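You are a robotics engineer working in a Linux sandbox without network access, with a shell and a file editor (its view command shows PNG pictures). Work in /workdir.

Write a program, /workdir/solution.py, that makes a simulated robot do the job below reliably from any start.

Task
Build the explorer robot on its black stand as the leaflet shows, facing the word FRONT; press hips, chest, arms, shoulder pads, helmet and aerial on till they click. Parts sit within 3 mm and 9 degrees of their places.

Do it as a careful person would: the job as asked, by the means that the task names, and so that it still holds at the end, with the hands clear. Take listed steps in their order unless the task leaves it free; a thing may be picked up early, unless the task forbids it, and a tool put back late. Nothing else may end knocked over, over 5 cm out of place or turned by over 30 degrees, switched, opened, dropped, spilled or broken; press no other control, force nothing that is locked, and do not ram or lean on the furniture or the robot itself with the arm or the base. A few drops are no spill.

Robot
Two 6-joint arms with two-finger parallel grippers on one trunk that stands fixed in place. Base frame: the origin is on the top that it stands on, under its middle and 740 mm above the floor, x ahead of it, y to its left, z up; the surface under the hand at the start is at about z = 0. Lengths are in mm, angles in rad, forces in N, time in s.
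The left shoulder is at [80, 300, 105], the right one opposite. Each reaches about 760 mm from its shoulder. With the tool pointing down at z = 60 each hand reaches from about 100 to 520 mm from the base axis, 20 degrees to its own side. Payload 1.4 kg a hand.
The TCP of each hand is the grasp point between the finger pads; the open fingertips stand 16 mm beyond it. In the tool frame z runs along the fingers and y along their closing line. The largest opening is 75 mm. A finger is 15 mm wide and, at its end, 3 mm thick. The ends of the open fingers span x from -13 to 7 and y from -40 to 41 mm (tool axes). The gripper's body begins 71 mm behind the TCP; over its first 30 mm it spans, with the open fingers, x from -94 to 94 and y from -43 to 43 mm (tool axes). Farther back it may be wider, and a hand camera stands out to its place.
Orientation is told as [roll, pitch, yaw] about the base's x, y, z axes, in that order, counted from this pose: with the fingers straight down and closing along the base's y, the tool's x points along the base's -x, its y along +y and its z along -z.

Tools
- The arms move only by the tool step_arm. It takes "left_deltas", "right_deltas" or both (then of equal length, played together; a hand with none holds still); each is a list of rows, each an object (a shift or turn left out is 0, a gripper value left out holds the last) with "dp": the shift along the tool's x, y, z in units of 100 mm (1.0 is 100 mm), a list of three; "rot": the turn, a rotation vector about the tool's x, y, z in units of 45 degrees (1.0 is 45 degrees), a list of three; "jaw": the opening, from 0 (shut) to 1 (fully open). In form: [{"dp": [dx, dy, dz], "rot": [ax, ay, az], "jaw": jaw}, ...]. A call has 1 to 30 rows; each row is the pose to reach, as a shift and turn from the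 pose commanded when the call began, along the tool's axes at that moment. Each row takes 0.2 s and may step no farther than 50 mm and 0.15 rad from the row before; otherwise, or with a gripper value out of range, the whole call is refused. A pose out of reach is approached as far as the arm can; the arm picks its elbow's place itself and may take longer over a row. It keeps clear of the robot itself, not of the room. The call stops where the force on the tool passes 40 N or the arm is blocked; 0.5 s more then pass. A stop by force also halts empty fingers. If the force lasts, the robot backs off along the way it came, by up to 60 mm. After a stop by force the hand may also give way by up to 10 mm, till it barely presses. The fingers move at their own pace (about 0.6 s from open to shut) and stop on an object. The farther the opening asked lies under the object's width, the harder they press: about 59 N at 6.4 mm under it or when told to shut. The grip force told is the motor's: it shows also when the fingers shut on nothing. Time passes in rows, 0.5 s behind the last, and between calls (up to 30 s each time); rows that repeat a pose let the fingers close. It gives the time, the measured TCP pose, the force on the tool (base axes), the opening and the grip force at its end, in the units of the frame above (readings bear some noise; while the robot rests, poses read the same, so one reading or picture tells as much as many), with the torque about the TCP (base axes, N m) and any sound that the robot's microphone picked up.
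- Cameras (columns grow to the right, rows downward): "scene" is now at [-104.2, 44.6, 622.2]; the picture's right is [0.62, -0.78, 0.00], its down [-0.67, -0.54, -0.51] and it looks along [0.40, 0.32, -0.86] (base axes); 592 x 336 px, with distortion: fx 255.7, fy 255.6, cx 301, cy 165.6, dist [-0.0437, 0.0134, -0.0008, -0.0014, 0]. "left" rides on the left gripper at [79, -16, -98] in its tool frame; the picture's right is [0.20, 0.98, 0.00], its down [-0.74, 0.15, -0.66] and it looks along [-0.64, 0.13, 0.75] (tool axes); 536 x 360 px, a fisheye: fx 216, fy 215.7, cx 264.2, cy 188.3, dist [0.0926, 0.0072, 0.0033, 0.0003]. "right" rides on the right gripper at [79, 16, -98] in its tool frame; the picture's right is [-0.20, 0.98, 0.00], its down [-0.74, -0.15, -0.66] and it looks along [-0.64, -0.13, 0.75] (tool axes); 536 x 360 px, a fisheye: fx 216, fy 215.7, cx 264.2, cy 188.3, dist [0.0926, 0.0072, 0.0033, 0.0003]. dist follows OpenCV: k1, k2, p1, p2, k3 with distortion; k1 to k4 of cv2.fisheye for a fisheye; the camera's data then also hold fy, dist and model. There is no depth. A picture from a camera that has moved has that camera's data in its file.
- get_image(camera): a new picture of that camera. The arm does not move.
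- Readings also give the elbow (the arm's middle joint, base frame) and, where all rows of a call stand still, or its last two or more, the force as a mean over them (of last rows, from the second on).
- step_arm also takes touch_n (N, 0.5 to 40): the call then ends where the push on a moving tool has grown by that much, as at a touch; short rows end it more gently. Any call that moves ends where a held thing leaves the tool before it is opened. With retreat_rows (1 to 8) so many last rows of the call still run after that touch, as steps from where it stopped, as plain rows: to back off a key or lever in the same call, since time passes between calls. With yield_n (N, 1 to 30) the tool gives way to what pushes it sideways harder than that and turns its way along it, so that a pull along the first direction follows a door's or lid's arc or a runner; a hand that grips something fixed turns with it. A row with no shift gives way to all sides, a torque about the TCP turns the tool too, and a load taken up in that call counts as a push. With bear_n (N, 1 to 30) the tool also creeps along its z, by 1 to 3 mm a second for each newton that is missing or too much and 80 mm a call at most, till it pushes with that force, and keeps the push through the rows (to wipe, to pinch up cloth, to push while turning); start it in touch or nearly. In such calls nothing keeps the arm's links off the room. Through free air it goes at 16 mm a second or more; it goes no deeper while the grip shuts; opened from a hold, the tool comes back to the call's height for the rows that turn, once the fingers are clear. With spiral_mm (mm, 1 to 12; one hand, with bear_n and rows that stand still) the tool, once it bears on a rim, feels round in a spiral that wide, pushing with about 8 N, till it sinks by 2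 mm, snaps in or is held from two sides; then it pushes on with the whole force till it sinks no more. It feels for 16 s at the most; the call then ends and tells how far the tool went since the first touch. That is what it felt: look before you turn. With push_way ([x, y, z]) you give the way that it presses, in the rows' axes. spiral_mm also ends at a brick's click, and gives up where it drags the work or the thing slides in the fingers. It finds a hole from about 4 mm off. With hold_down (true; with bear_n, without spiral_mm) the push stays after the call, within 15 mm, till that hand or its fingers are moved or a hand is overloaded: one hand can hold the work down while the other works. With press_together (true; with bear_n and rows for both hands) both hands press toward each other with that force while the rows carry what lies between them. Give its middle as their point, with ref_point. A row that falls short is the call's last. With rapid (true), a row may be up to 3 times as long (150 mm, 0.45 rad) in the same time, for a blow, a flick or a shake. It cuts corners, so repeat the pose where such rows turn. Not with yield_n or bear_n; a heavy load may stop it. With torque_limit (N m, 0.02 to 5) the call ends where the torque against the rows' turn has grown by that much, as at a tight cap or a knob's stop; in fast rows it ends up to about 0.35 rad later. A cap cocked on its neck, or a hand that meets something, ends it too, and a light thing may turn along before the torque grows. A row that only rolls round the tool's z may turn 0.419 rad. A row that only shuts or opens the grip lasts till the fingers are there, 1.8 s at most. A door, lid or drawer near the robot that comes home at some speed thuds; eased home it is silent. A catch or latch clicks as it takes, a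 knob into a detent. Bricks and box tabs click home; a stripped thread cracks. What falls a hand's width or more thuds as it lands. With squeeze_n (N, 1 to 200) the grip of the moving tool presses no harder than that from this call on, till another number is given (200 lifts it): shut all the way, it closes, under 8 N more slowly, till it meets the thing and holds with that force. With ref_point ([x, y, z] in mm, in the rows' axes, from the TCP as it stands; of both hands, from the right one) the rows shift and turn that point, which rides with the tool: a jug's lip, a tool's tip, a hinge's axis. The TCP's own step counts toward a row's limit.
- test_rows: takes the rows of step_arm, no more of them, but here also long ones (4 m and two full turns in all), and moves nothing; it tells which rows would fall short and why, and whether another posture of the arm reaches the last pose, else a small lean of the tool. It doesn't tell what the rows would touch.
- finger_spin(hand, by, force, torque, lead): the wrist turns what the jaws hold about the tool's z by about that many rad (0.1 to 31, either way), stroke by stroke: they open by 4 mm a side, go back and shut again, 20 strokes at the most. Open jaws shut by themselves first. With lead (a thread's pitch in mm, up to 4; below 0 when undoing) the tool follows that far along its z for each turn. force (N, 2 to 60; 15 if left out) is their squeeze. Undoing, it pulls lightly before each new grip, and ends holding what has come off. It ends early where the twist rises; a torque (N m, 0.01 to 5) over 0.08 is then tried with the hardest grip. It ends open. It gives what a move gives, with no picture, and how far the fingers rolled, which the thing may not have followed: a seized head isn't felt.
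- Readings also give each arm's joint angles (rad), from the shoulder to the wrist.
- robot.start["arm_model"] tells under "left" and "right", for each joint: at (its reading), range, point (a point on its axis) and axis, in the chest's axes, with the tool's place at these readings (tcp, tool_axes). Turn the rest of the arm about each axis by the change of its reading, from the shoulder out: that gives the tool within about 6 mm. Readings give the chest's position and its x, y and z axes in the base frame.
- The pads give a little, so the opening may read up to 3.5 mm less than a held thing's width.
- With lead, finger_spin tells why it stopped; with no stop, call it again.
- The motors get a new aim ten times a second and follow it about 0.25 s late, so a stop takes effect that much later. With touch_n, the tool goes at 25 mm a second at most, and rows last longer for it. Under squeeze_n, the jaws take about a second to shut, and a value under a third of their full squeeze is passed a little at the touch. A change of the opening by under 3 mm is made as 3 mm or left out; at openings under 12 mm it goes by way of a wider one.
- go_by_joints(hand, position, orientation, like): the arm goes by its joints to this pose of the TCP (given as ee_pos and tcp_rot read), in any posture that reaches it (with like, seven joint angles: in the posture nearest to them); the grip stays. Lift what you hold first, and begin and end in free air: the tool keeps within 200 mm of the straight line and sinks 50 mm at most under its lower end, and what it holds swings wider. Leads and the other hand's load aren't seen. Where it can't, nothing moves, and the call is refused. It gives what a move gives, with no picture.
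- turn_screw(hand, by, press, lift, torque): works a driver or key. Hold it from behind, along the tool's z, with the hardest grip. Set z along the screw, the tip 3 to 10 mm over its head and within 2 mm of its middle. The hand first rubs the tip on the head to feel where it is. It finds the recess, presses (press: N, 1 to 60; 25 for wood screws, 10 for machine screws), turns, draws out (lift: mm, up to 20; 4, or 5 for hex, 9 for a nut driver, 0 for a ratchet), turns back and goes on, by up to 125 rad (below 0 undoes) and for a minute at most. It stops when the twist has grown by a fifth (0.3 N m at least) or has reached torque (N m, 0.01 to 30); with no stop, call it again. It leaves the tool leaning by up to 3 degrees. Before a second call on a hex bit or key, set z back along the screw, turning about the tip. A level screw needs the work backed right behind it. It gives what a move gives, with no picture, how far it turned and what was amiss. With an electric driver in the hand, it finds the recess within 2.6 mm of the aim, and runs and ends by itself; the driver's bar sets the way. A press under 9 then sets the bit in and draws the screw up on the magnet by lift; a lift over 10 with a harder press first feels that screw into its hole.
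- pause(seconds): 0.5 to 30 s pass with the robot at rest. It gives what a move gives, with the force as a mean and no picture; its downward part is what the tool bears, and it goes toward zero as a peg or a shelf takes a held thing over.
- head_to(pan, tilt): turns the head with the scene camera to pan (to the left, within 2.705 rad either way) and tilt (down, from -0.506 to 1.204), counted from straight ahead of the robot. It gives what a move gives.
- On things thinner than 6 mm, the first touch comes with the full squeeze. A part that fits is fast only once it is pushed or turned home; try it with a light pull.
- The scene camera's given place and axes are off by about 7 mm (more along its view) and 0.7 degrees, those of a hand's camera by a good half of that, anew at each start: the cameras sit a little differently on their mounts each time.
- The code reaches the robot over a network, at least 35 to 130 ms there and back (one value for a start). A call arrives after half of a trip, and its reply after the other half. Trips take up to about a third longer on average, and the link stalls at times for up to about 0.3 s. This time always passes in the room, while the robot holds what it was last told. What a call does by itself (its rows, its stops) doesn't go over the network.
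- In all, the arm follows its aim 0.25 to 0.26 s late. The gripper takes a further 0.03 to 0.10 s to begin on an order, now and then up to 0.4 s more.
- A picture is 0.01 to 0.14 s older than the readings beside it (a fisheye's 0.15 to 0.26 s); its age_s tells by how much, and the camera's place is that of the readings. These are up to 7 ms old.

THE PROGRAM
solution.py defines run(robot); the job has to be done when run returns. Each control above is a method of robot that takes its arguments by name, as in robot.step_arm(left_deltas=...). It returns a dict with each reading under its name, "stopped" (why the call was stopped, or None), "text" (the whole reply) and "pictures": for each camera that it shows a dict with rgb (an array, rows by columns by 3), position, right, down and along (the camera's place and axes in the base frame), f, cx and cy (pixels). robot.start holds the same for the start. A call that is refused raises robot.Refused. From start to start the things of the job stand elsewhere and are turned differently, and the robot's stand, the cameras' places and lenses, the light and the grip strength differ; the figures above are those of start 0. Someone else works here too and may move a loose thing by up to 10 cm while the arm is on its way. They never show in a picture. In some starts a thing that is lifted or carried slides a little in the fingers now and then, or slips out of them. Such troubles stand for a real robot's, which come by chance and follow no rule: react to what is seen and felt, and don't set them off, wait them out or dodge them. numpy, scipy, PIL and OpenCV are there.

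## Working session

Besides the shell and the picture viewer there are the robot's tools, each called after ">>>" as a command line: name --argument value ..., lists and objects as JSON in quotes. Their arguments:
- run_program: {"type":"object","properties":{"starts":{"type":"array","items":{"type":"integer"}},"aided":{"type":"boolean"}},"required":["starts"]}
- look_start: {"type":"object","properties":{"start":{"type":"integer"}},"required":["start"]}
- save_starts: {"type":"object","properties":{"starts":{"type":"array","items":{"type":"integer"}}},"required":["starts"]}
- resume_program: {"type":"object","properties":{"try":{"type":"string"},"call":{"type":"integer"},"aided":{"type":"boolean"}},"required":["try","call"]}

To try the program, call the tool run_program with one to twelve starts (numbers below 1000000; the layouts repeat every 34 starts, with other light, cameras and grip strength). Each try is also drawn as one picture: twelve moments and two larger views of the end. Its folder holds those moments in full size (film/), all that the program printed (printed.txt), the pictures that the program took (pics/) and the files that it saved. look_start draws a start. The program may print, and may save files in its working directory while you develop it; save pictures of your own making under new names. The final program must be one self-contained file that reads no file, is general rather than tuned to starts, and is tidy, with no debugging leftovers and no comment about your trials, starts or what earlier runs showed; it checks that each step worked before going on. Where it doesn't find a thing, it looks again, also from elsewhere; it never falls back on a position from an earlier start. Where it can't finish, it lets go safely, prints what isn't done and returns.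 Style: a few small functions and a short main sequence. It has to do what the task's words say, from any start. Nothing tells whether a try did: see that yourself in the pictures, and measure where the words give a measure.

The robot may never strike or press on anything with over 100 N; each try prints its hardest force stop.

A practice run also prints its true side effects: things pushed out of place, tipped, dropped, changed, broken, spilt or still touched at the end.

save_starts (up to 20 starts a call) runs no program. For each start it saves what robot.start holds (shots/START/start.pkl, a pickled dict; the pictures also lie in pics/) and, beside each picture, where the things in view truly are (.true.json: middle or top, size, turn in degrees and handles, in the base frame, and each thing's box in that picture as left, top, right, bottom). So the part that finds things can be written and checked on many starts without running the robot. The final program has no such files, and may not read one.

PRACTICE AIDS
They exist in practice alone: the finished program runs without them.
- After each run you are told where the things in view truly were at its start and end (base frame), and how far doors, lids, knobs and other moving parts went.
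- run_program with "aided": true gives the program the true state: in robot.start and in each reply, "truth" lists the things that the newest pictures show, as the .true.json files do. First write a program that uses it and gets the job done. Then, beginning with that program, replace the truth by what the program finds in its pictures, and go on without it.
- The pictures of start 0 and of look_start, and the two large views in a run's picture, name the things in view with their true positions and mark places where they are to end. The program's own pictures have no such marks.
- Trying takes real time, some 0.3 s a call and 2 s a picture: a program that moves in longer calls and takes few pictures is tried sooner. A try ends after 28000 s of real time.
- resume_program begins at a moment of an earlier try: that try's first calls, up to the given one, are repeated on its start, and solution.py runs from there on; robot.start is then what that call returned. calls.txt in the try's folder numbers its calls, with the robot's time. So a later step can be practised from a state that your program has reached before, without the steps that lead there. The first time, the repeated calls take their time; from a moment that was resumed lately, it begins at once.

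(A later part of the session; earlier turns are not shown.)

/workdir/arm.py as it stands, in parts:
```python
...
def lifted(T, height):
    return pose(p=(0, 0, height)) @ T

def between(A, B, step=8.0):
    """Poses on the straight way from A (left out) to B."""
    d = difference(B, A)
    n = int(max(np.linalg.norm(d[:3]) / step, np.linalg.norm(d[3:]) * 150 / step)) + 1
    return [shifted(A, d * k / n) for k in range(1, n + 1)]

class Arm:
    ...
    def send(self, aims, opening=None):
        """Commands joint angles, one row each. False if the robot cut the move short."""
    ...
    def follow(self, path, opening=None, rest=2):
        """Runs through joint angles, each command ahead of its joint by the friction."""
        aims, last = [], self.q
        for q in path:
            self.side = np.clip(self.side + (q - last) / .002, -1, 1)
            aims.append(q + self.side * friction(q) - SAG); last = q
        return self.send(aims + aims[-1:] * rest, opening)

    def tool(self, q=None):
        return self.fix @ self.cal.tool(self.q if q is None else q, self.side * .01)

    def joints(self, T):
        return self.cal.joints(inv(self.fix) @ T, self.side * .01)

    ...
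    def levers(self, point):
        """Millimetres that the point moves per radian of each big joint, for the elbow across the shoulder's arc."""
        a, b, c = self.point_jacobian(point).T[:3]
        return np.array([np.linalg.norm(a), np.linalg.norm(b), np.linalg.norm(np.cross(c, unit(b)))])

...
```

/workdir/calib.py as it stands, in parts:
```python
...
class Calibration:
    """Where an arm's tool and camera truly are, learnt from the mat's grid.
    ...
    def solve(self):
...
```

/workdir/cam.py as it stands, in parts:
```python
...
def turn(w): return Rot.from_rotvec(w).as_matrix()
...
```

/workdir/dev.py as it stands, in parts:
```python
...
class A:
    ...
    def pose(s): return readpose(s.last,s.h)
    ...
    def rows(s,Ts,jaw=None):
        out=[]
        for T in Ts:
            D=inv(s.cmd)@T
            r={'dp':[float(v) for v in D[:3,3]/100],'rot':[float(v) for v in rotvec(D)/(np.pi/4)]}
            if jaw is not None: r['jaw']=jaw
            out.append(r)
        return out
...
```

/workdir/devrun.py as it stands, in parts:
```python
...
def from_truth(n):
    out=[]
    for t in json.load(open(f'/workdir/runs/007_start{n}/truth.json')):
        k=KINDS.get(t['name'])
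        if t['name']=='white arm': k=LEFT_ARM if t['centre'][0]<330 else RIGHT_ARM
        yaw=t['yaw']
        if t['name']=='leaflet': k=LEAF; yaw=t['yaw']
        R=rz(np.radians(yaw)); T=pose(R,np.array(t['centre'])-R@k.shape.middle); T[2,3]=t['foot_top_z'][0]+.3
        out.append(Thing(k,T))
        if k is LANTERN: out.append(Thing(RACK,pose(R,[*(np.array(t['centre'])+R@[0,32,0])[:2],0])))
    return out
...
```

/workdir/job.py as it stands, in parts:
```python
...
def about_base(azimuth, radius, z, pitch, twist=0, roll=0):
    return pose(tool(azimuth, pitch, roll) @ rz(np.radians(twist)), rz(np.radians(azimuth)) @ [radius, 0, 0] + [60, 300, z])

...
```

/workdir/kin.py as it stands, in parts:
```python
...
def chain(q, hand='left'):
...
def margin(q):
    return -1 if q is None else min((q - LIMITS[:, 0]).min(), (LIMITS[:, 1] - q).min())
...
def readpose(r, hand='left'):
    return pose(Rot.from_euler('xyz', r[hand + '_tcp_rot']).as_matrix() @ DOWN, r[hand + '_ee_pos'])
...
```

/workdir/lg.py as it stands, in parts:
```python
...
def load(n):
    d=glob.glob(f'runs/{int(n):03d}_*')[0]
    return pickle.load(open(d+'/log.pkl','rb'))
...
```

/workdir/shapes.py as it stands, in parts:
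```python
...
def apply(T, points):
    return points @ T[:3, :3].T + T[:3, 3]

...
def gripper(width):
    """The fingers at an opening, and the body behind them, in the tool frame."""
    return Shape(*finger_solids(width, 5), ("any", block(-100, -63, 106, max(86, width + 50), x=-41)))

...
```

View /workdir/runs/014_start0/film.png

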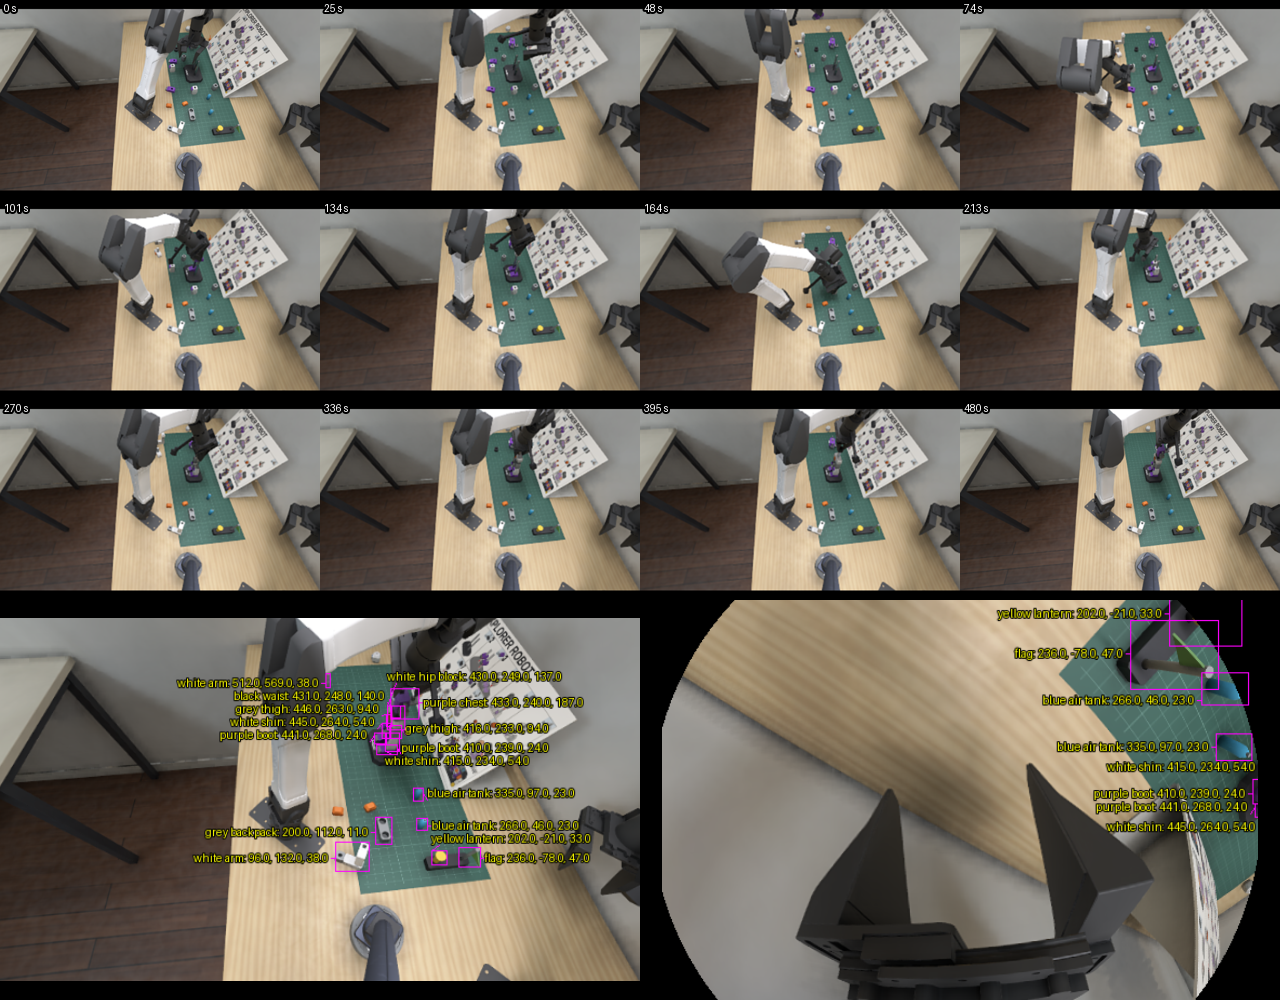

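```bash
cd /workdir; cat > t11.py <<'E'
from devrun import *
shots,log=pickle.load(open('runs/014_start0/log.pkl','rb'))
import collections
keys=collections.Counter()
for i,(n,kw,r) in enumerate(log):
    for l in r['text'].split('\n'):
        k=l.split(':')[0][:60]
        if not keys[k]: print(i,l[:200])
        keys[k]+=1
print(keys)
# rebuild commands
cmd=None; rows=[]
for i,(n,kw,r) in enumerate(log):
    if n=='go_by_joints': cmd=pose(Rot.from_euler('xyz',kw['orientation']).as_matrix()@DOWN,kw['position'])
    if n=='step_arm':
        Ts=[cmd@pose(turn(np.array(d['rot'])*np.pi/4),np.array(d['dp'])*100) for d in kw['left_deltas']]; cmd=Ts[-1]
        rows.append((i,[ik(T) for T in Ts],ik(readpose(r)),r))
pickle.dump(rows,open('/tmp/rows.pkl','wb'))
np.set_printoptions(precision=1,suppress=True,linewidth=200)
prev=None
for i,aims,q,r in rows:
    if len(aims)==6 and np.allclose(aims[0],aims[1],atol=1e-5) and 90<i<125 or 255<i<290 and len(aims)==6:
        print(i,'first',(aims[0]-prev)*1000,'last',(aims[-1]-prev)*1000,'moved',(q-prev)*1000,'lag',(aims[-1]-q)[:3]*1000)
    prev=q
E
python t11.py
```

```text
0 t: 0.8
0 left_ee_pos: [397.8, 293.9, 118.9]
0 left_tcp_rot: [-0.01, 0.009, 0.003]
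0 left_wrist_force: [-0.1, -0.1, 0.4]
0 left_ft_torque: [0.0, 0.02, 0.02]
0 left_width: 75.1
0 left_gripper_force: 0.1
0 left_joint angles: [0.01, 0.44, 0.0, 1.312, 1.398, 1.56, 0.014]
0 left_elbow: [192.0, 298.9, 343.8]
0 right_ee_pos: [298.8, -240.1, 127.4]
0 right_tcp_rot: [0.009, 0.004, 0.015]
0 right_wrist_force: [0.6, 0.0, -0.2]
0 right_ft_torque: [-0.02, 0.02, 0.01]
0 right_width: 75.1
0 right_gripper_force: 0.1
0 right_joint angles: [0.206, 0.066, 0.0, 1.749, 1.328, 1.562, 0.19]
0 right_elbow: [97.0, -292.1, 368.1]
0 chest position: [0.2, 0.2, 105.0]
0 chest axes: [[1.0, 0.0, 0.0], [0.0, 1.0, 0.0], [0.0, 0.0, 1.0]]
0 head pan, tilt: [0.675, 1.037]
1 left_mean force: [1.64, 0.01, 0.48]
1 right_mean force: [0.18, -0.03, -0.05]
1 left joints allow a turn about the tool's z of: [2.094, -2.094]
2 taken
219 heard: snap
Counter({'t': 214, 'left_ee_pos': 214, 'left_tcp_rot': 214, 'left_wrist_force': 214, 'left_ft_torque': 214, 'left_width': 214, 'left_gripper_force': 214, 'left_joint angles': 214, 'left_elbow': 214, 'right_ee_pos': 214, 'right_tcp_rot': 214, 'right_wrist_force': 214, 'right_ft_torque': 214, 'right_width': 214, 'right_gripper_force': 214, 'right_joint angles': 214, 'right_elbow': 214, 'chest position': 214, 'chest axes': 214, 'head pan, tilt': 214, "left joints allow a turn about the tool's z of": 213, 'left_mean force': 95, 'right_mean force': 95, 'taken': 86, 'heard': 1})
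91 first [-12.2   3.7 -18.    3.9   3.5   3.8] last [-1.2  3.7 13.6  3.9  3.5  3.8] moved [-2.4 -0.9  3.2  1.3 -0.6 -0.9] lag [ 1.2  4.6 10.4]
109 first [-15.2 -42.6  49.5 -97.9 -30.9 -28. ] last [ -4.2  -7.3  81.1 -61.9  -0.9   1. ] moved [ -2.6 -21.5  75.5 -73.9  -8.   -7.1] lag [-1.6 14.2  5.6]
110 first [-13.4   2.9 -29.5   3.9   3.5   3.8] last [-2.4  2.9  2.1  3.9  3.5  3.8] moved [-3.3 -0.2 -0.7  0.   0.8 -0.6] lag [0.8 3.1 2.8]
111 first [  1.2   2.9 -29.7   3.9   3.5   3.8] last [1.2 2.9 1.9 3.9 3.5 3.8] moved [ 1.   0.8 -5.   1.6 -0.7 -0.8] lag [0.2 2.1 6.9]
113 first [-11.3 -22.4 -20.6 -24.4 -27.5 -22.4] last [-0.3 12.9 11.  11.6  2.5  6.6] moved [-0.5 -4.4  6.4 -4.8 -5.2 -0.7] lag [ 0.2 17.3  4.6]
114 first [-11.3   2.9 -26.9   3.9   3.5   3.8] last [-0.3  2.9  4.7  3.9  3.5  3.8] moved [ 1.  -0.  -0.3 -0.1  0.6  0.9] lag [-1.4  2.9  5. ]
115 first [-12.9   2.9 -26.5   3.9   3.5   3.8] last [-1.9  2.9  5.1  3.9  3.5  3.8] moved [ 0.1 -1.8 -0.8 -0.4  3.1  1.4] lag [-2.1  4.7  5.9]
116 first [-12.1   2.9   4.    3.9   3.5   3.8] last [-1.1  2.9  4.   3.9  3.5  3.8] moved [-0.5  1.  -1.1  2.  -1.6  1. ] lag [-0.6  1.9  5.1]
117 first [-11.7   2.9 -23.3   3.9   3.5   3.8] last [-0.7  2.9  8.3  3.9  3.5  3.8] moved [-1.7  0.6  1.8 -2.6  0.2  0.3] lag [0.9 2.2 6.5]
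118 first [  1.2   2.9 -24.9   3.9   3.5   3.8] last [1.2 2.9 6.7 3.9 3.5 3.8] moved [ 1.4  1.1  2.8  2.5  1.4 -0.9] lag [-0.2  1.8  3.9]
119 first [  1.2   2.9 -31.4   3.9   3.5   3.8] last [1.2 2.9 0.2 3.9 3.5 3.8] moved [ 1.4 -1.5  4.5 -0.1  0.4  0.3] lag [-0.2  4.4 -4.3]
268 first [ -3.    1.3 -34.3  35.5 -10.5  -9.4] last [  -2.8   -0.  -108.5  109.8  -10.4   -9.2] moved [  1.   -7.  -86.5 101.9  -1.    0.5] lag [ -3.8   7.  -22. ]
271 first [  -1.6  -83.9   93.5 -122.   -10.1  -24.2] last [  9.4 -46.3 125.1 -86.   19.9   4.8] moved [  2.7 -57.5 119.  -89.2  -0.3  -2.5] lag [ 6.7 11.2  6. ]
272 first [ -7.9   3.3 -38.3   3.9   3.5   3.8] last [ 3.1  3.3 -6.7  3.9  3.5  3.8] moved [ 1.8 -0.4 -7.6  0.8  1.8  1.6] lag [1.3 3.7 1. ]
273 first [-11.8   3.3 -33.8   3.9   3.5   3.8] last [-0.8  3.3 -2.2  3.9  3.5  3.8] moved [-1.1 -0.1 -1.3  0.1 -0.8  0. ] lag [ 0.3  3.4 -0.8]
274 first [-11.8   3.3 -33.5   3.9   3.5   3.8] last [-0.8  3.3 -1.9  3.9  3.5  3.8] moved [-0.6 -0.1 -1.8  0.2 -1.  -0.5] lag [-0.2  3.4 -0.1]
275 first [-12.    3.3 -31.7   3.9   3.5   3.8] last [-1.   3.3 -0.1  3.9  3.5  3.8] moved [-0.3 -0.8  5.9  0.3  0.9  1.8] lag [-0.8  4.1 -6. ]
276 first [-11.4   3.3 -40.3   3.9   3.5   3.8] last [-0.4  3.3 -8.7  3.9  3.5  3.8] moved [ 0.2  1.9 -9.   2.8 -0.2  0.3] lag [-0.6  1.4  0.3]
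277 first [-11.9 -18.3 -31.2   3.9   3.5   3.8] last [-0.9 19.3  0.4  3.9  3.5  3.8] moved [ 0.3  2.7 -3.1  0.6  0.1  0.3] lag [-1.2 16.6  3.5]
279 first [ -4.8 -29.2  -8.6 -38.4 -11.5 -29. ] last [ 6.2  8.4 23.  -2.4 18.5  0. ] moved [ 4.7  1.  25.9 -9.7  4.5 -4.8] lag [ 1.5  7.4 -2.9]
280 first [-12.3   3.3 -46.3   3.9   3.5   3.8] last [ -1.3   3.3 -14.7   3.9   3.5   3.8] moved [-1.6 -1.3 -7.5 -1.   0.   3.1] lag [ 0.3  4.6 -7.2]
281 first [-11.9   3.3 -39.2   3.9   3.5   3.8] last [-0.9  3.3 -7.6  3.9  3.5  3.8] moved [-0.8 -0.4 -3.3 -1.1 -0.6 -0.8] lag [-0.1  3.7 -4.3]
282 first [-11.7   3.3 -33.4   3.9   3.5   3.8] last [-0.7  3.3 -1.8  3.9  3.5  3.8] moved [ 0.3  2.1 -3.8  3.   0.9  2.5] lag [-1.1  1.2  2. ]
283 first [-12.3   3.3 -29.2   3.9   3.5   3.8] last [-1.3  3.3  2.4  3.9  3.5  3.8] moved [-0.3 -1.1  1.8 -1.6 -0.5  0.9] lag [-1.   4.4  0.5]
284 first [-12.4   3.3 -29.9   3.9   3.5   3.8] last [-1.4  3.3  1.7  3.9  3.5  3.8] moved [ 0.4  1.6 -0.   2.7  0.2  0.9] lag [-1.7  1.7  1.7]
285 first [-12.9   3.3 -32.    3.9   3.5   3.8] last [-1.9  3.3 -0.4  3.9  3.5  3.8] moved [ 0.  -2.1  0.8 -4.  -0.8 -0.4] lag [-1.9  5.4 -1.1]
```

```bash
cd /workdir; cat > t12.py <<'E'
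from devrun import *
import matplotlib
E
python -c "import matplotlib" ; cat > t12.py <<'E'
from devrun import *
rows=pickle.load(open('/tmp/rows.pkl','rb'))
np.set_printoptions(precision=1,suppress=True,linewidth=200)
prev=None; D=[]
for i,aims,q,r in rows:
    f=np.linalg.norm(r['left_wrist_force'])
    if len(aims)>=5 and prev is not None and np.allclose(aims[-1],aims[-2],atol=1e-5) and np.allclose(aims[-1],aims[-3],atol=1e-5):
        v=aims[-3]-aims[-4]; v2=aims[-4]-aims[-5]
        T,pts,ax=chain(q); com=(T@[-40,0,-110,1])[:3]
        lev=[np.cross(com-pts[j],[0,0,-1])@ax[j] for j in range(6)]
        for j in range(6):
            if v[j]*v2[j]>0 and abs(v[j])>.002 and abs(q[j]-prev[j])>.03: D.append((j,np.sign(v[j]),v[j]*1000,(aims[-1]-q)[j]*1000,lev[j],i,q[j]))
    prev=q
D=np.array(D)
for j in range(6):
  for s in (1,-1):
    d=D[(D[:,0]==j)&(D[:,1]==s)]; d=d[np.argsort(d[:,4] if j in(1,2,3,4) else abs(d[:,2]))]
    print('j',j+1,s,len(d),'med',np.median(d[:,3]).round(1),' '.join('%d/%d:%.0f'%(x[4],x[2],x[3]) for x in d[::max(1,len(d)//18)]))
for i,aims,q,r in rows:
    if 214<i<226: print(i,r['left_wrist_force'],r['left_ee_pos'],[l for l in r['text'].split('\n') if 'heard' in l], [k for k in r if 'hear' in k])
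E
python t12.py
```

```text
j 1 1 20 med 2.8 0/5:2 0/6:4 0/7:3 0/8:2 0/9:4 0/9:7 0/10:5 0/11:3 0/12:6 0/13:2 0/19:2 0/22:2 0/30:3 0/31:5 0/34:1 0/34:5 0/57:0 0/57:1 0/74:7 0/157:3
j 1 -1 15 med -4.1 0/-2:-1 0/-5:-4 0/-8:-7 0/-8:-9 0/-9:-5 0/-10:-8 0/-10:-4 0/-11:-3 0/-11:-4 0/-16:-3 0/-19:-7 0/-29:-4 0/-74:-2 0/-84:1 0/-135:1
j 2 1 35 med 16.1 130/21:14 145/31:3 212/20:9 230/37:11 252/58:14 256/39:16 268/25:15 278/37:13 281/19:12 284/19:12 285/13:21 302/31:16 305/7:13 330/32:17 336/11:17 336/5:9 344/29:15 346/26:15 347/23:16 351/23:14 351/7:18 353/6:24 359/24:14 365/21:20 368/21:19 370/133:11 381/14:22 393/18:22 414/19:20 420/15:22 427/14:21 446/20:20 491/20:16 499/15:30 518/22:26
j 2 -1 20 med -14.7 146/-12:-4 148/-4:-10 173/-7:-7 187/-49:-12 225/-23:-10 229/-12:-11 245/-36:-11 260/-19:-14 279/-8:-18 283/-12:-10 302/-10:-17 308/-12:-15 316/-38:-18 320/-5:19 328/-24:-18 328/-10:-16 344/-4:-19 360/-8:-25 366/-12:-23 499/-13:-26
j 3 1 32 med 9.6 218/21:8 230/35:5 246/11:12 247/71:14 247/4:12 253/35:7 265/10:12 266/20:10 268/31:11 277/48:0 277/30:-6 281/15:8 284/34:12 286/23:17 288/4:5 288/23:17 290/20:29 291/27:3 291/18:10 293/14:17 299/44:4 301/20:10 304/22:9 305/43:6 307/51:2 307/19:16 309/13:15 310/16:11 316/43:1 318/56:9 319/50:5 320/23:5
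j 3 -1 30 med -21.5 205/-17:-13 233/-18:-20 249/-34:-12 252/-15:-11 266/-25:-19 270/-97:-18 273/-17:-21 274/-23:-20 277/-31:-37 278/-29:-25 280/-23:-28 283/-136:-13 284/-21:-18 284/-18:-23 293/-16:-22 297/-16:-25 300/-26:-20 300/-23:-20 301/-15:-23 302/-16:-18 304/-16:-20 308/-16:-27 310/-24:-23 310/-19:-24 312/-29:-32 313/-9:-28 318/-25:-27 320/-16:-19 320/-26:-22 331/-5:-23
j 4 1 29 med 15.5 -24/19:8 -4/11:3 0/31:9 6/24:7 11/23:3 32/25:14 33/28:17 33/14:10 33/30:18 35/27:10 36/26:16 39/2:11 40/36:26 40/17:16 45/30:14 49/29:18 52/30:16 53/21:13 53/23:16 54/23:18 60/23:23 61/26:23 63/22:22 63/28:21 65/24:13 66/10:19 68/25:8 73/34:14 77/31:17
j 4 -1 34 med -11.1 -6/-47:-12 0/-56:-12 12/-47:-9 13/-28:-13 18/-10:-6 24/-23:-5 35/-25:-19 37/-21:-7 37/-22:-22 37/-32:-7 37/-35:-12 46/-20:-33 48/-38:-13 49/-36:-9 52/-23:-10 54/-25:-8 55/-25:-7 55/-17:-9 62/-44:-14 62/-28:-20 63/-18:-19 64/-25:-10 64/-26:-20 64/-22:-17 65/-46:-8 66/-36:-16 67/-22:-7 68/-32:-9 68/-8:-17 69/-29:-8 78/-39:-8 79/-45:-16 80/-28:-26 80/-53:-11
j 5 1 15 med 9.4 -24/12:16 -22/17:9 -17/16:8 -15/27:14 -14/2:2 -10/66:12 -7/24:14 -7/48:13 1/27:11 14/7:8 18/21:11 19/3:4 20/16:8 31/5:-12 38/4:-2
j 5 -1 13 med -11.0 -20/-2:9 -17/-24:-15 -15/-8:-11 -12/-36:-13 -7/-43:-11 -4/-23:-13 1/-52:-15 6/-53:-11 12/-68:-17 18/-11:-15 20/-5:-10 21/-5:-9 24/-9:-6
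j 6 1 22 med 8.8 0/3:7 0/3:6 0/3:13 0/3:5 0/7:8 0/8:8 0/9:5 0/9:6 0/10:3 0/11:9 0/13:11 0/14:12 0/21:11 0/30:8 0/31:13 0/40:16 0/50:16 0/50:9 0/55:13 0/55:9 0/99:16 0/134:15
j 6 -1 25 med -11.2 0/-2:-14 0/-2:-7 0/-5:-6 0/-7:-7 0/-8:-12 0/-9:-14 0/-9:-14 0/-11:-13 0/-11:-9 0/-16:-8 0/-16:-14 0/-18:-11 0/-21:-11 0/-24:-10 0/-34:-12 0/-36:-8 0/-40:-7 0/-52:-11 0/-54:-10 1/-65:-12 0/-66:-15 0/-73:-10 0/-79:-12 0/-92:-13 0/-93:-16
215 [1.1, -1.4, 9.4] [427.3, 242.0, 138.0] [] []
216 [1.5, -0.5, 13.5] [426.6, 241.6, 136.9] [] []
217 [1.8, -0.3, 16.8] [425.4, 242.7, 135.6] [] []
218 [0.8, 0.3, 18.7] [424.7, 242.1, 134.2] [] []
219 [3.3, -0.6, 22.9] [423.7, 242.0, 131.3] ['heard: snap'] ['heard']
220 [4.2, -0.5, 25.5] [423.8, 241.5, 127.4] [] []
221 [1.8, -0.4, 0.5] [428.2, 243.4, 138.7] [] []
222 [0.2, 0.2, -1.1] [428.2, 243.5, 138.8] [] []
223 [-0.6, 0.2, -0.2] [412.0, 229.6, 170.6] [] []
225 [-0.6, 0.2, 1.2] [495.7, 439.3, 58.3] [] []Traceback (most recent call last):
  File "<string>", line 1, in <module>
    import matplotlib
ModuleNotFoundError: No module named 'matplotlib'
```

```bash
cd /workdir
cat > solution.py <<'E'
import sys; sys.path.insert(0,'/workdir')
from devrun import *
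def run(robot):
    arm=Arm(robot)
    start=fk(arm.q)
    arm.follow([ik(U) for U in between(start, lifted(start, 50) @ pose(ry(np.radians(-12))), 15)])
    out=[]
    rng=np.random.default_rng(0)
    band=np.array([.004,.016,.0155,.013,.01,.01]); sag=np.array([0,0,.006,-.002,0,0])
    for T in (pose(tool(-45,35),[425,250,190]),pose(tool(45,35),[425,250,220])):
        q0=ik(T); arm.follow([q0])
        def dither(q,amps,mask=np.ones(6)):
            base=np.where(mask>0,q,arm.q)-sag
            arm.send([base+mask*band*a*(-1)**(len(amps)-1-k) for k,a in enumerate(amps)]+[base]*2)
        dither(q0,np.linspace(3.5,1,11))
        for j in (0,2,3,4):
            for A in ((1.5,2,2.6,3.4,4.4) if j==0 else (1.2,1.5,1.8,2.2,2.8)):
                L=[]
                for s in (1,1,1,-1,-1,-1):
                    b=arm.q-sag; p=fk(arm.q)[:3,3]; J=jac(arm.q)[:3,j]
                    arm.send([b+np.eye(6)[j]*band*A*s,b,b]); L.append((fk(arm.q)[:3,3]-p)@J/(J@J)*1000*s)
                print('j',j+1,A,np.round(L,1),'lever %d'%np.linalg.norm(J))
        for name,amps,mask in (('full',np.linspace(3.5,1,11),np.ones(6)),('full7',np.linspace(3,1.2,7),np.ones(6)),('13',np.linspace(3.5,1,11),np.array([1.3,0,1,0,0,0])),('13s',np.linspace(2.6,1.2,7),np.array([1.5,0,1,0,0,0]))):
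            E=[]
            for k in range(8):
                q=q0+rng.normal(0,.005,6); q=np.where(mask>0,q,arm.q)
                dither(q,amps,mask); E.append(np.linalg.solve(jac(q)[:3,:3],fk(arm.q)[:3,3]-fk(q)[:3,3])*1000)
            print(name,np.mean(E,0),np.std(E,0),'levers',arm.levers(np.zeros(3)))
E
```

```text
(no output)
```

>>> run_program --starts '[2]' --aided true

```text
start 2: the program ran to its end; ended at 537 s after 310 calls; force stops 0; side effects: none; picture: runs/015_start2/film.png
truly, at the start (base frame, mm): purple boot middle [365.0, 445.0, 8.0], turned -113.0 degrees; white shin middle [377.0, 349.0, 22.0], turned -105.0 degrees; grey thigh middle [526.0, 301.0, 18.0], turned -154.0 degrees; purple boot middle [234.0, 302.0, 8.0], turned -146.0 degrees; white shin middle [325.0, 159.0, 22.0], turned -158.0 degrees; grey thigh middle [357.0, 84.0, 18.0], turned -154.0 degrees; black waist middle [533.0, 381.0, 8.0], turned -163.0 degrees; blue air tank middle [308.0, 47.0, 23.0], turned -150.0 degrees; blue air tank middle [296.0, 5.0, 23.0], turned -98.0 degrees; grey backpack middle [246.0, 71.0, 11.0], turned -136.0 degrees; flag middle [236.0, -78.0, 47.0], turned -135.0 degrees; yellow lantern middle [202.0, -21.0, 33.0], turned -135.0 degrees; white hip block middle [504.0, 495.0, 25.0], turned -108.0 degrees; purple chest middle [643.0, 371.0, 29.0], turned -141.0 degrees; white arm middle [549.0, 584.0, 38.0], turned -129.0 degrees; white arm middle [148.0, 234.0, 38.0], turned -119.0 degrees
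truly, at the end (base frame, mm): purple boot middle [365.0, 445.0, 8.0], turned -113.0 degrees; white shin middle [377.0, 349.0, 22.0], turned -105.0 degrees; grey thigh middle [526.0, 301.0, 18.0], turned -154.0 degrees; purple boot middle [234.0, 302.0, 8.0], turned -146.0 degrees; white shin middle [325.0, 159.0, 22.0], turned -158.0 degrees; grey thigh middle [357.0, 84.0, 18.0], turned -154.0 degrees; black waist middle [533.0, 381.0, 8.0], turned -163.0 degrees; blue air tank middle [308.0, 47.0, 23.0], turned -150.0 degrees; blue air tank middle [296.0, 5.0, 23.0], turned -98.0 degrees; grey backpack middle [246.0, 71.0, 11.0], turned -136.0 degrees; flag middle [236.0, -78.0, 47.0], turned -135.0 degrees; yellow lantern middle [202.0, -21.0, 33.0], turned -135.0 degrees; white hip block middle [504.0, 495.0, 25.0], turned -108.0 degrees; purple chest middle [643.0, 371.0, 29.0], turned -141.0 degrees; white arm middle [549.0, 584.0, 38.0], turned -129.0 degrees; white arm middle [148.0, 234.0, 38.0], turned -119.0 degrees
1 1.5 [-1.1 -0.9  0.5  0.6  0.3 -1.3] lever 368
j 1 2 [ 1.7 -0.3  0.5  1.1 -0.3 -0.5] lever 368
j 1 2.6 [ 0.2 -0.3  0.8 -0.3  0.3  1.1] lever 368
j 1 3.4 [-0.6 -0.   0.5 -1.3 -0.3 -0.3] lever 369
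j 1 4.4 [ 0.8  0.3 -0.3  2.2  0.6  0.6] lever 369
j 3 1.2 [ 0.  -0.1 -0.3  0.4  0.5  0.6] lever 368
j 3 1.5 [-0.  -0.1 -0.2  8.5  0.6  1.6] lever 368
j 3 1.8 [ 0.   1.  -0.1  2.3  5.5  2.8] lever 368
j 3 2.2 [ 1.2  0.   4.2 10.8 11.3 13. ] lever 368
j 3 2.8 [ 4.5 10.2  5.1 18.5 12.7 12.3] lever 368
j 4 1.2 [ 0.8  0.4  0.8  0.6 -0.   0.2] lever 240
j 4 1.5 [ 0.2 -0.1  0.4  0.6  0.2  0. ] lever 240
j 4 1.8 [4.5 0.4 0.2 0.  1.5 0.5] lever 240
j 4 2.2 [6.8 5.3 3.7 2.4 2.8 2. ] lever 240
j 4 2.8 [9.8 7.2 9.7 4.1 6.6 8.4] lever 240
j 5 1.2 [2.4 1.5 3.  0.6 0.2 0.6] lever 168
j 5 1.5 [3.  1.2 1.8 1.3 1.3 1.3] lever 168
j 5 1.8 [2.6 2.8 0.5 0.7 1.8 0. ] lever 168
j 5 2.2 [ 1.7 -0.   3.   1.3  3.   5. ] lever 168
j 5 2.8 [7.3 2.8 5.1 1.3 2.1 3. ] lever 168
full [-0.07  0.94 -2.42] [0.76 2.2  2.02] levers [369.37 357.   249.98]
full7 [-0.4  0.2  0.7] [1.52 1.9  1.58] levers [369.79 357.4  249.89]
13 [ 0.67 -0.55 -1.81] [1.17 0.78 1.68] levers [367.32 354.46 250.1 ]
13s [ 0.75 -0.41 -0.63] [1.5  1.57 2.86] levers [365.88 352.83 250.27]
j 1 1.5 [ 1.1  0.1  0.3 -0.3 -0.2  0.8] lever 369
j 1 2 [ 0.5  0.   0.5  0.3 -0.3  0.6] lever 369
j 1 2.6 [-0.8  1.1  0.8 -0.   0.3  0.3] lever 370
j 1 3.4 [-0.8  0.3  0.6 -0.  -0.8  0.8] lever 370
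j 1 4.4 [ 2.1  0.5  0.3  0.8 -0.5  0.6] lever 369
j 3 1.2 [ 0.1 -0.1 -0.2 -0.   0.4  1.1] lever 321
j 3 1.5 [ 0.3 -0.2  0.2  2.  -0.   0.4] lever 321
j 3 1.8 [7.3 1.1 2.5 0.7 4.3 1.7] lever 321
j 3 2.2 [ 5.3  2.2  3.2 14.  10.9  6.6] lever 321
j 3 2.8 [10.7  4.6 11.7 17.6 12.9  3.6] lever 321
j 4 1.2 [ 0.8  0.1  0.4  1.1 -0.   0.2] lever 237
j 4 1.5 [ 3.6  4.4  1.   1.9 -0.   0.4] lever 237
j 4 1.8 [0.6 1.4 3.6 1.2 0.3 0.6] lever 237
j 4 2.2 [ 5.2  6.8  6.   6.4 -0.1  0.5] lever 237
j 4 2.8 [ 8.2  5.6 10.6  7.9  6.3  5.6] lever 237
j 5 1.2 [-1.1 -0.7  0.6 -1.  -2.4  0.6] lever 170
j 5 1.5 [-2.  -1.5  0.9 -0.  -1.4 -0.6] lever 170
j 5 1.8 [-0.9 -0.9  0.7 -1.3  0.  -0. ] lever 170
j 5 2.2 [-0.6 -2.7  0.1  1.4  1.6  0. ] lever 170
j 5 2.8 [5.2 4.4 4.8 6.2 9.7 3.8] lever 170
full [2.15 0.19 4.09] [1.05 2.25 2.04] levers [369.34 365.1  227.17]
full7 [ 1.93 -1.55  2.  ] [1.89 1.38 4.05] levers [369.66 366.32 225.74]
13 [ 1.24 -0.14 -0.12] [1.47 0.51 4.9 ] levers [366.64 361.59 227.44]
13s [ 1.22 -0.07  3.38] [1.09 0.47 2.57] levers [367.53 363.13 226.94]
```

```bash
cd /workdir; head -26 runs/015_start2/printed.txt
```

```text
j 1 1.5 [-1.1 -0.9  0.5  0.6  0.3 -1.3] lever 368
j 1 2 [ 1.7 -0.3  0.5  1.1 -0.3 -0.5] lever 368
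j 1 2.6 [ 0.2 -0.3  0.8 -0.3  0.3  1.1] lever 368
j 1 3.4 [-0.6 -0.   0.5 -1.3 -0.3 -0.3] lever 369
j 1 4.4 [ 0.8  0.3 -0.3  2.2  0.6  0.6] lever 369
j 3 1.2 [ 0.  -0.1 -0.3  0.4  0.5  0.6] lever 368
j 3 1.5 [-0.  -0.1 -0.2  8.5  0.6  1.6] lever 368
j 3 1.8 [ 0.   1.  -0.1  2.3  5.5  2.8] lever 368
j 3 2.2 [ 1.2  0.   4.2 10.8 11.3 13. ] lever 368
j 3 2.8 [ 4.5 10.2  5.1 18.5 12.7 12.3] lever 368
j 4 1.2 [ 0.8  0.4  0.8  0.6 -0.   0.2] lever 240
j 4 1.5 [ 0.2 -0.1  0.4  0.6  0.2  0. ] lever 240
j 4 1.8 [4.5 0.4 0.2 0.  1.5 0.5] lever 240
j 4 2.2 [6.8 5.3 3.7 2.4 2.8 2. ] lever 240
j 4 2.8 [9.8 7.2 9.7 4.1 6.6 8.4] lever 240
j 5 1.2 [2.4 1.5 3.  0.6 0.2 0.6] lever 168
j 5 1.5 [3.  1.2 1.8 1.3 1.3 1.3] lever 168
j 5 1.8 [2.6 2.8 0.5 0.7 1.8 0. ] lever 168
j 5 2.2 [ 1.7 -0.   3.   1.3  3.   5. ] lever 168
j 5 2.8 [7.3 2.8 5.1 1.3 2.1 3. ] lever 168
full [-0.07  0.94 -2.42] [0.76 2.2  2.02] levers [369.37 357.   249.98]
full7 [-0.4  0.2  0.7] [1.52 1.9  1.58] levers [369.79 357.4  249.89]
13 [ 0.67 -0.55 -1.81] [1.17 0.78 1.68] levers [367.32 354.46 250.1 ]
13s [ 0.75 -0.41 -0.63] [1.5  1.57 2.86] levers [365.88 352.83 250.27]
j 1 1.5 [ 1.1  0.1  0.3 -0.3 -0.2  0.8] lever 369
j 1 2 [ 0.5  0.   0.5  0.3 -0.3  0.6] lever 369
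```

```bash
cd /workdir; cat > t13.py <<'E'
from devrun import *
import glob
cal=Calibration('left',LENS)
for n in range(8):
    print(n,[(t.kind.name,int(np.hypot(*(t.pose[:2,3]-[60,300]))),int(np.degrees(np.arctan2(t.pose[1,3]-300,t.pose[0,3]-60))),int(np.degrees(np.arctan2(t.pose[1,0],t.pose[0,0])))) for t in from_truth(n) if t.kind in (HELMET,AERIAL,CHEST)])
for z in (20,25,35):
  for roll in (0,10,20,-20,30,90):
    best=(0,)
    for p in range(40,90):
        for r in range(780,600,-1):
            T=about_base(10,r,z,p,roll); T=T@pose(p=[0,0,-11])
            q=cal.joints(T)
            if margin(q)>.02 and q[2]>.3: break
        low=min(apply(T,WRIST.points)[:,2].min(),apply(T,gripper(20).points)[:,2].min())
        if low>1 and r>best[0]: best=(r,p,round(low,1))
    print(z,roll,best)
E
python t13.py; ls runs/007_start0/pics | head; grep -l helmet shots/*/pics/*.true.json | head
```

```text
0 [('chest', 577, 9, -147), ('helmet', 736, 16, -155), ('aerial', 711, 2, -140)]
1 [('chest', 572, 7, -156), ('helmet', 718, 20, -146), ('aerial', 683, 11, -103)]
2 [('chest', 581, 7, -141), ('aerial', 705, 10, -165), ('helmet', 592, 21, -98)]
3 [('chest', 583, 8, -131), ('helmet', 660, 13, -135), ('aerial', 647, 3, -161)]
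4 [('chest', 629, 0, -139), ('helmet', 669, 22, -130), ('aerial', 706, 8, -148)]
000_left.json
000_left.png
000_right.json
000_right.png
000_scene.json
000_scene.png
007_scene.json
007_scene.png
010_scene.json
010_scene.pngTraceback (most recent call last):
  File "/workdir/t13.py", line 5, in <module>
    print(n,[(t.kind.name,int(np.hypot(*(t.pose[:2,3]-[60,300]))),int(np.degrees(np.arctan2(t.pose[1,3]-300,t.pose[0,3]-60))),int(np.degrees(np.arctan2(t.pose[1,0],t.pose[0,0])))) for t in from_truth(n) if t.kind in (HELMET,AERIAL,CHEST)])
                                                                                                                                                                                             ~~~~~~~~~~^^^
  File "/workdir/devrun.py", line 15, in from_truth
    R=rz(np.radians(yaw)); T=pose(R,np.array(t['centre'])-R@k.shape.middle); T[2,3]=t['foot_top_z'][0]+.3
                                                            ^^^^^^^
AttributeError: 'NoneType' object has no attribute 'shape'
```

```bash
cd /workdir; python - <<'E'
import json
for n in range(8):
    t=json.load(open(f'runs/007_start{n}/truth.json')); print(n,len(t),[(x['name'],x['centre'],x['yaw']) for x in t if x['name'] in('leaflet',) or x['name'] not in "purple boot white shin grey thigh black waist blue air tank grey backpack flag yellow lantern white hip block purple chest orange shoulder pad white helmet orange aerial figure stand white arm"])
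E
sed -i "s/        yaw=t\['yaw'\]/        yaw=t['yaw']\n        if k is None and t['name']!='leaflet': continue/" devrun.py; python t13.py | tail -21
```

```text
0 22 [('leaflet', [611.0, 107.0, 133.0], -137.0)]
1 22 [('leaflet', [592.0, 53.0, 133.0], -131.0)]
2 22 [('leaflet', [619.0, 91.0, 133.0], -128.0)]
3 22 [('leaflet', [591.0, 82.0, 133.0], -135.0)]
4 22 [('leaflet', [503.0, 1.0, 133.0], -138.0)]
5 22 [('leaflet', [543.0, 52.0, 133.0], -142.0), ('white yarn cone', [-83.0, -302.0, 39.0], -135.0)]
6 21 []
7 22 [('leaflet', [606.0, 90.0, 133.0], -131.0)]
5 [('chest', 584, 9, -130), ('helmet', 668, 13, -91), ('aerial', 684, 20, -161)]
6 [('chest', 625, 2, -132), ('helmet', 641, 17, -98), ('aerial', 717, 6, -154)]
7 [('chest', 575, 7, -137), ('helmet', 639, 13, -141), ('aerial', 624, 18, -103)]
20 0 (706, 55, np.float64(1.8))
20 10 (706, 55, np.float64(1.8))
20 20 (707, 55, np.float64(1.6))
20 -20 (718, 58, np.float64(1.6))
20 30 (710, 55, np.float64(3.4))
20 90 (771, 72, np.float64(2.0))
25 0 (712, 57, np.float64(1.3))
25 10 (713, 57, np.float64(1.3))
25 20 (714, 57, np.float64(1.0))
25 -20 (724, 60, np.float64(1.3))
25 30 (716, 57, np.float64(2.9))
25 90 (775, 75, np.float64(2.6))
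35 0 (721, 60, np.float64(3.0))
35 10 (721, 60, np.float64(3.0))
35 20 (723, 60, np.float64(2.8))
35 -20 (732, 63, np.float64(3.4))
35 30 (728, 61, np.float64(2.1))
35 90 (780, 82, np.float64(2.7))
```

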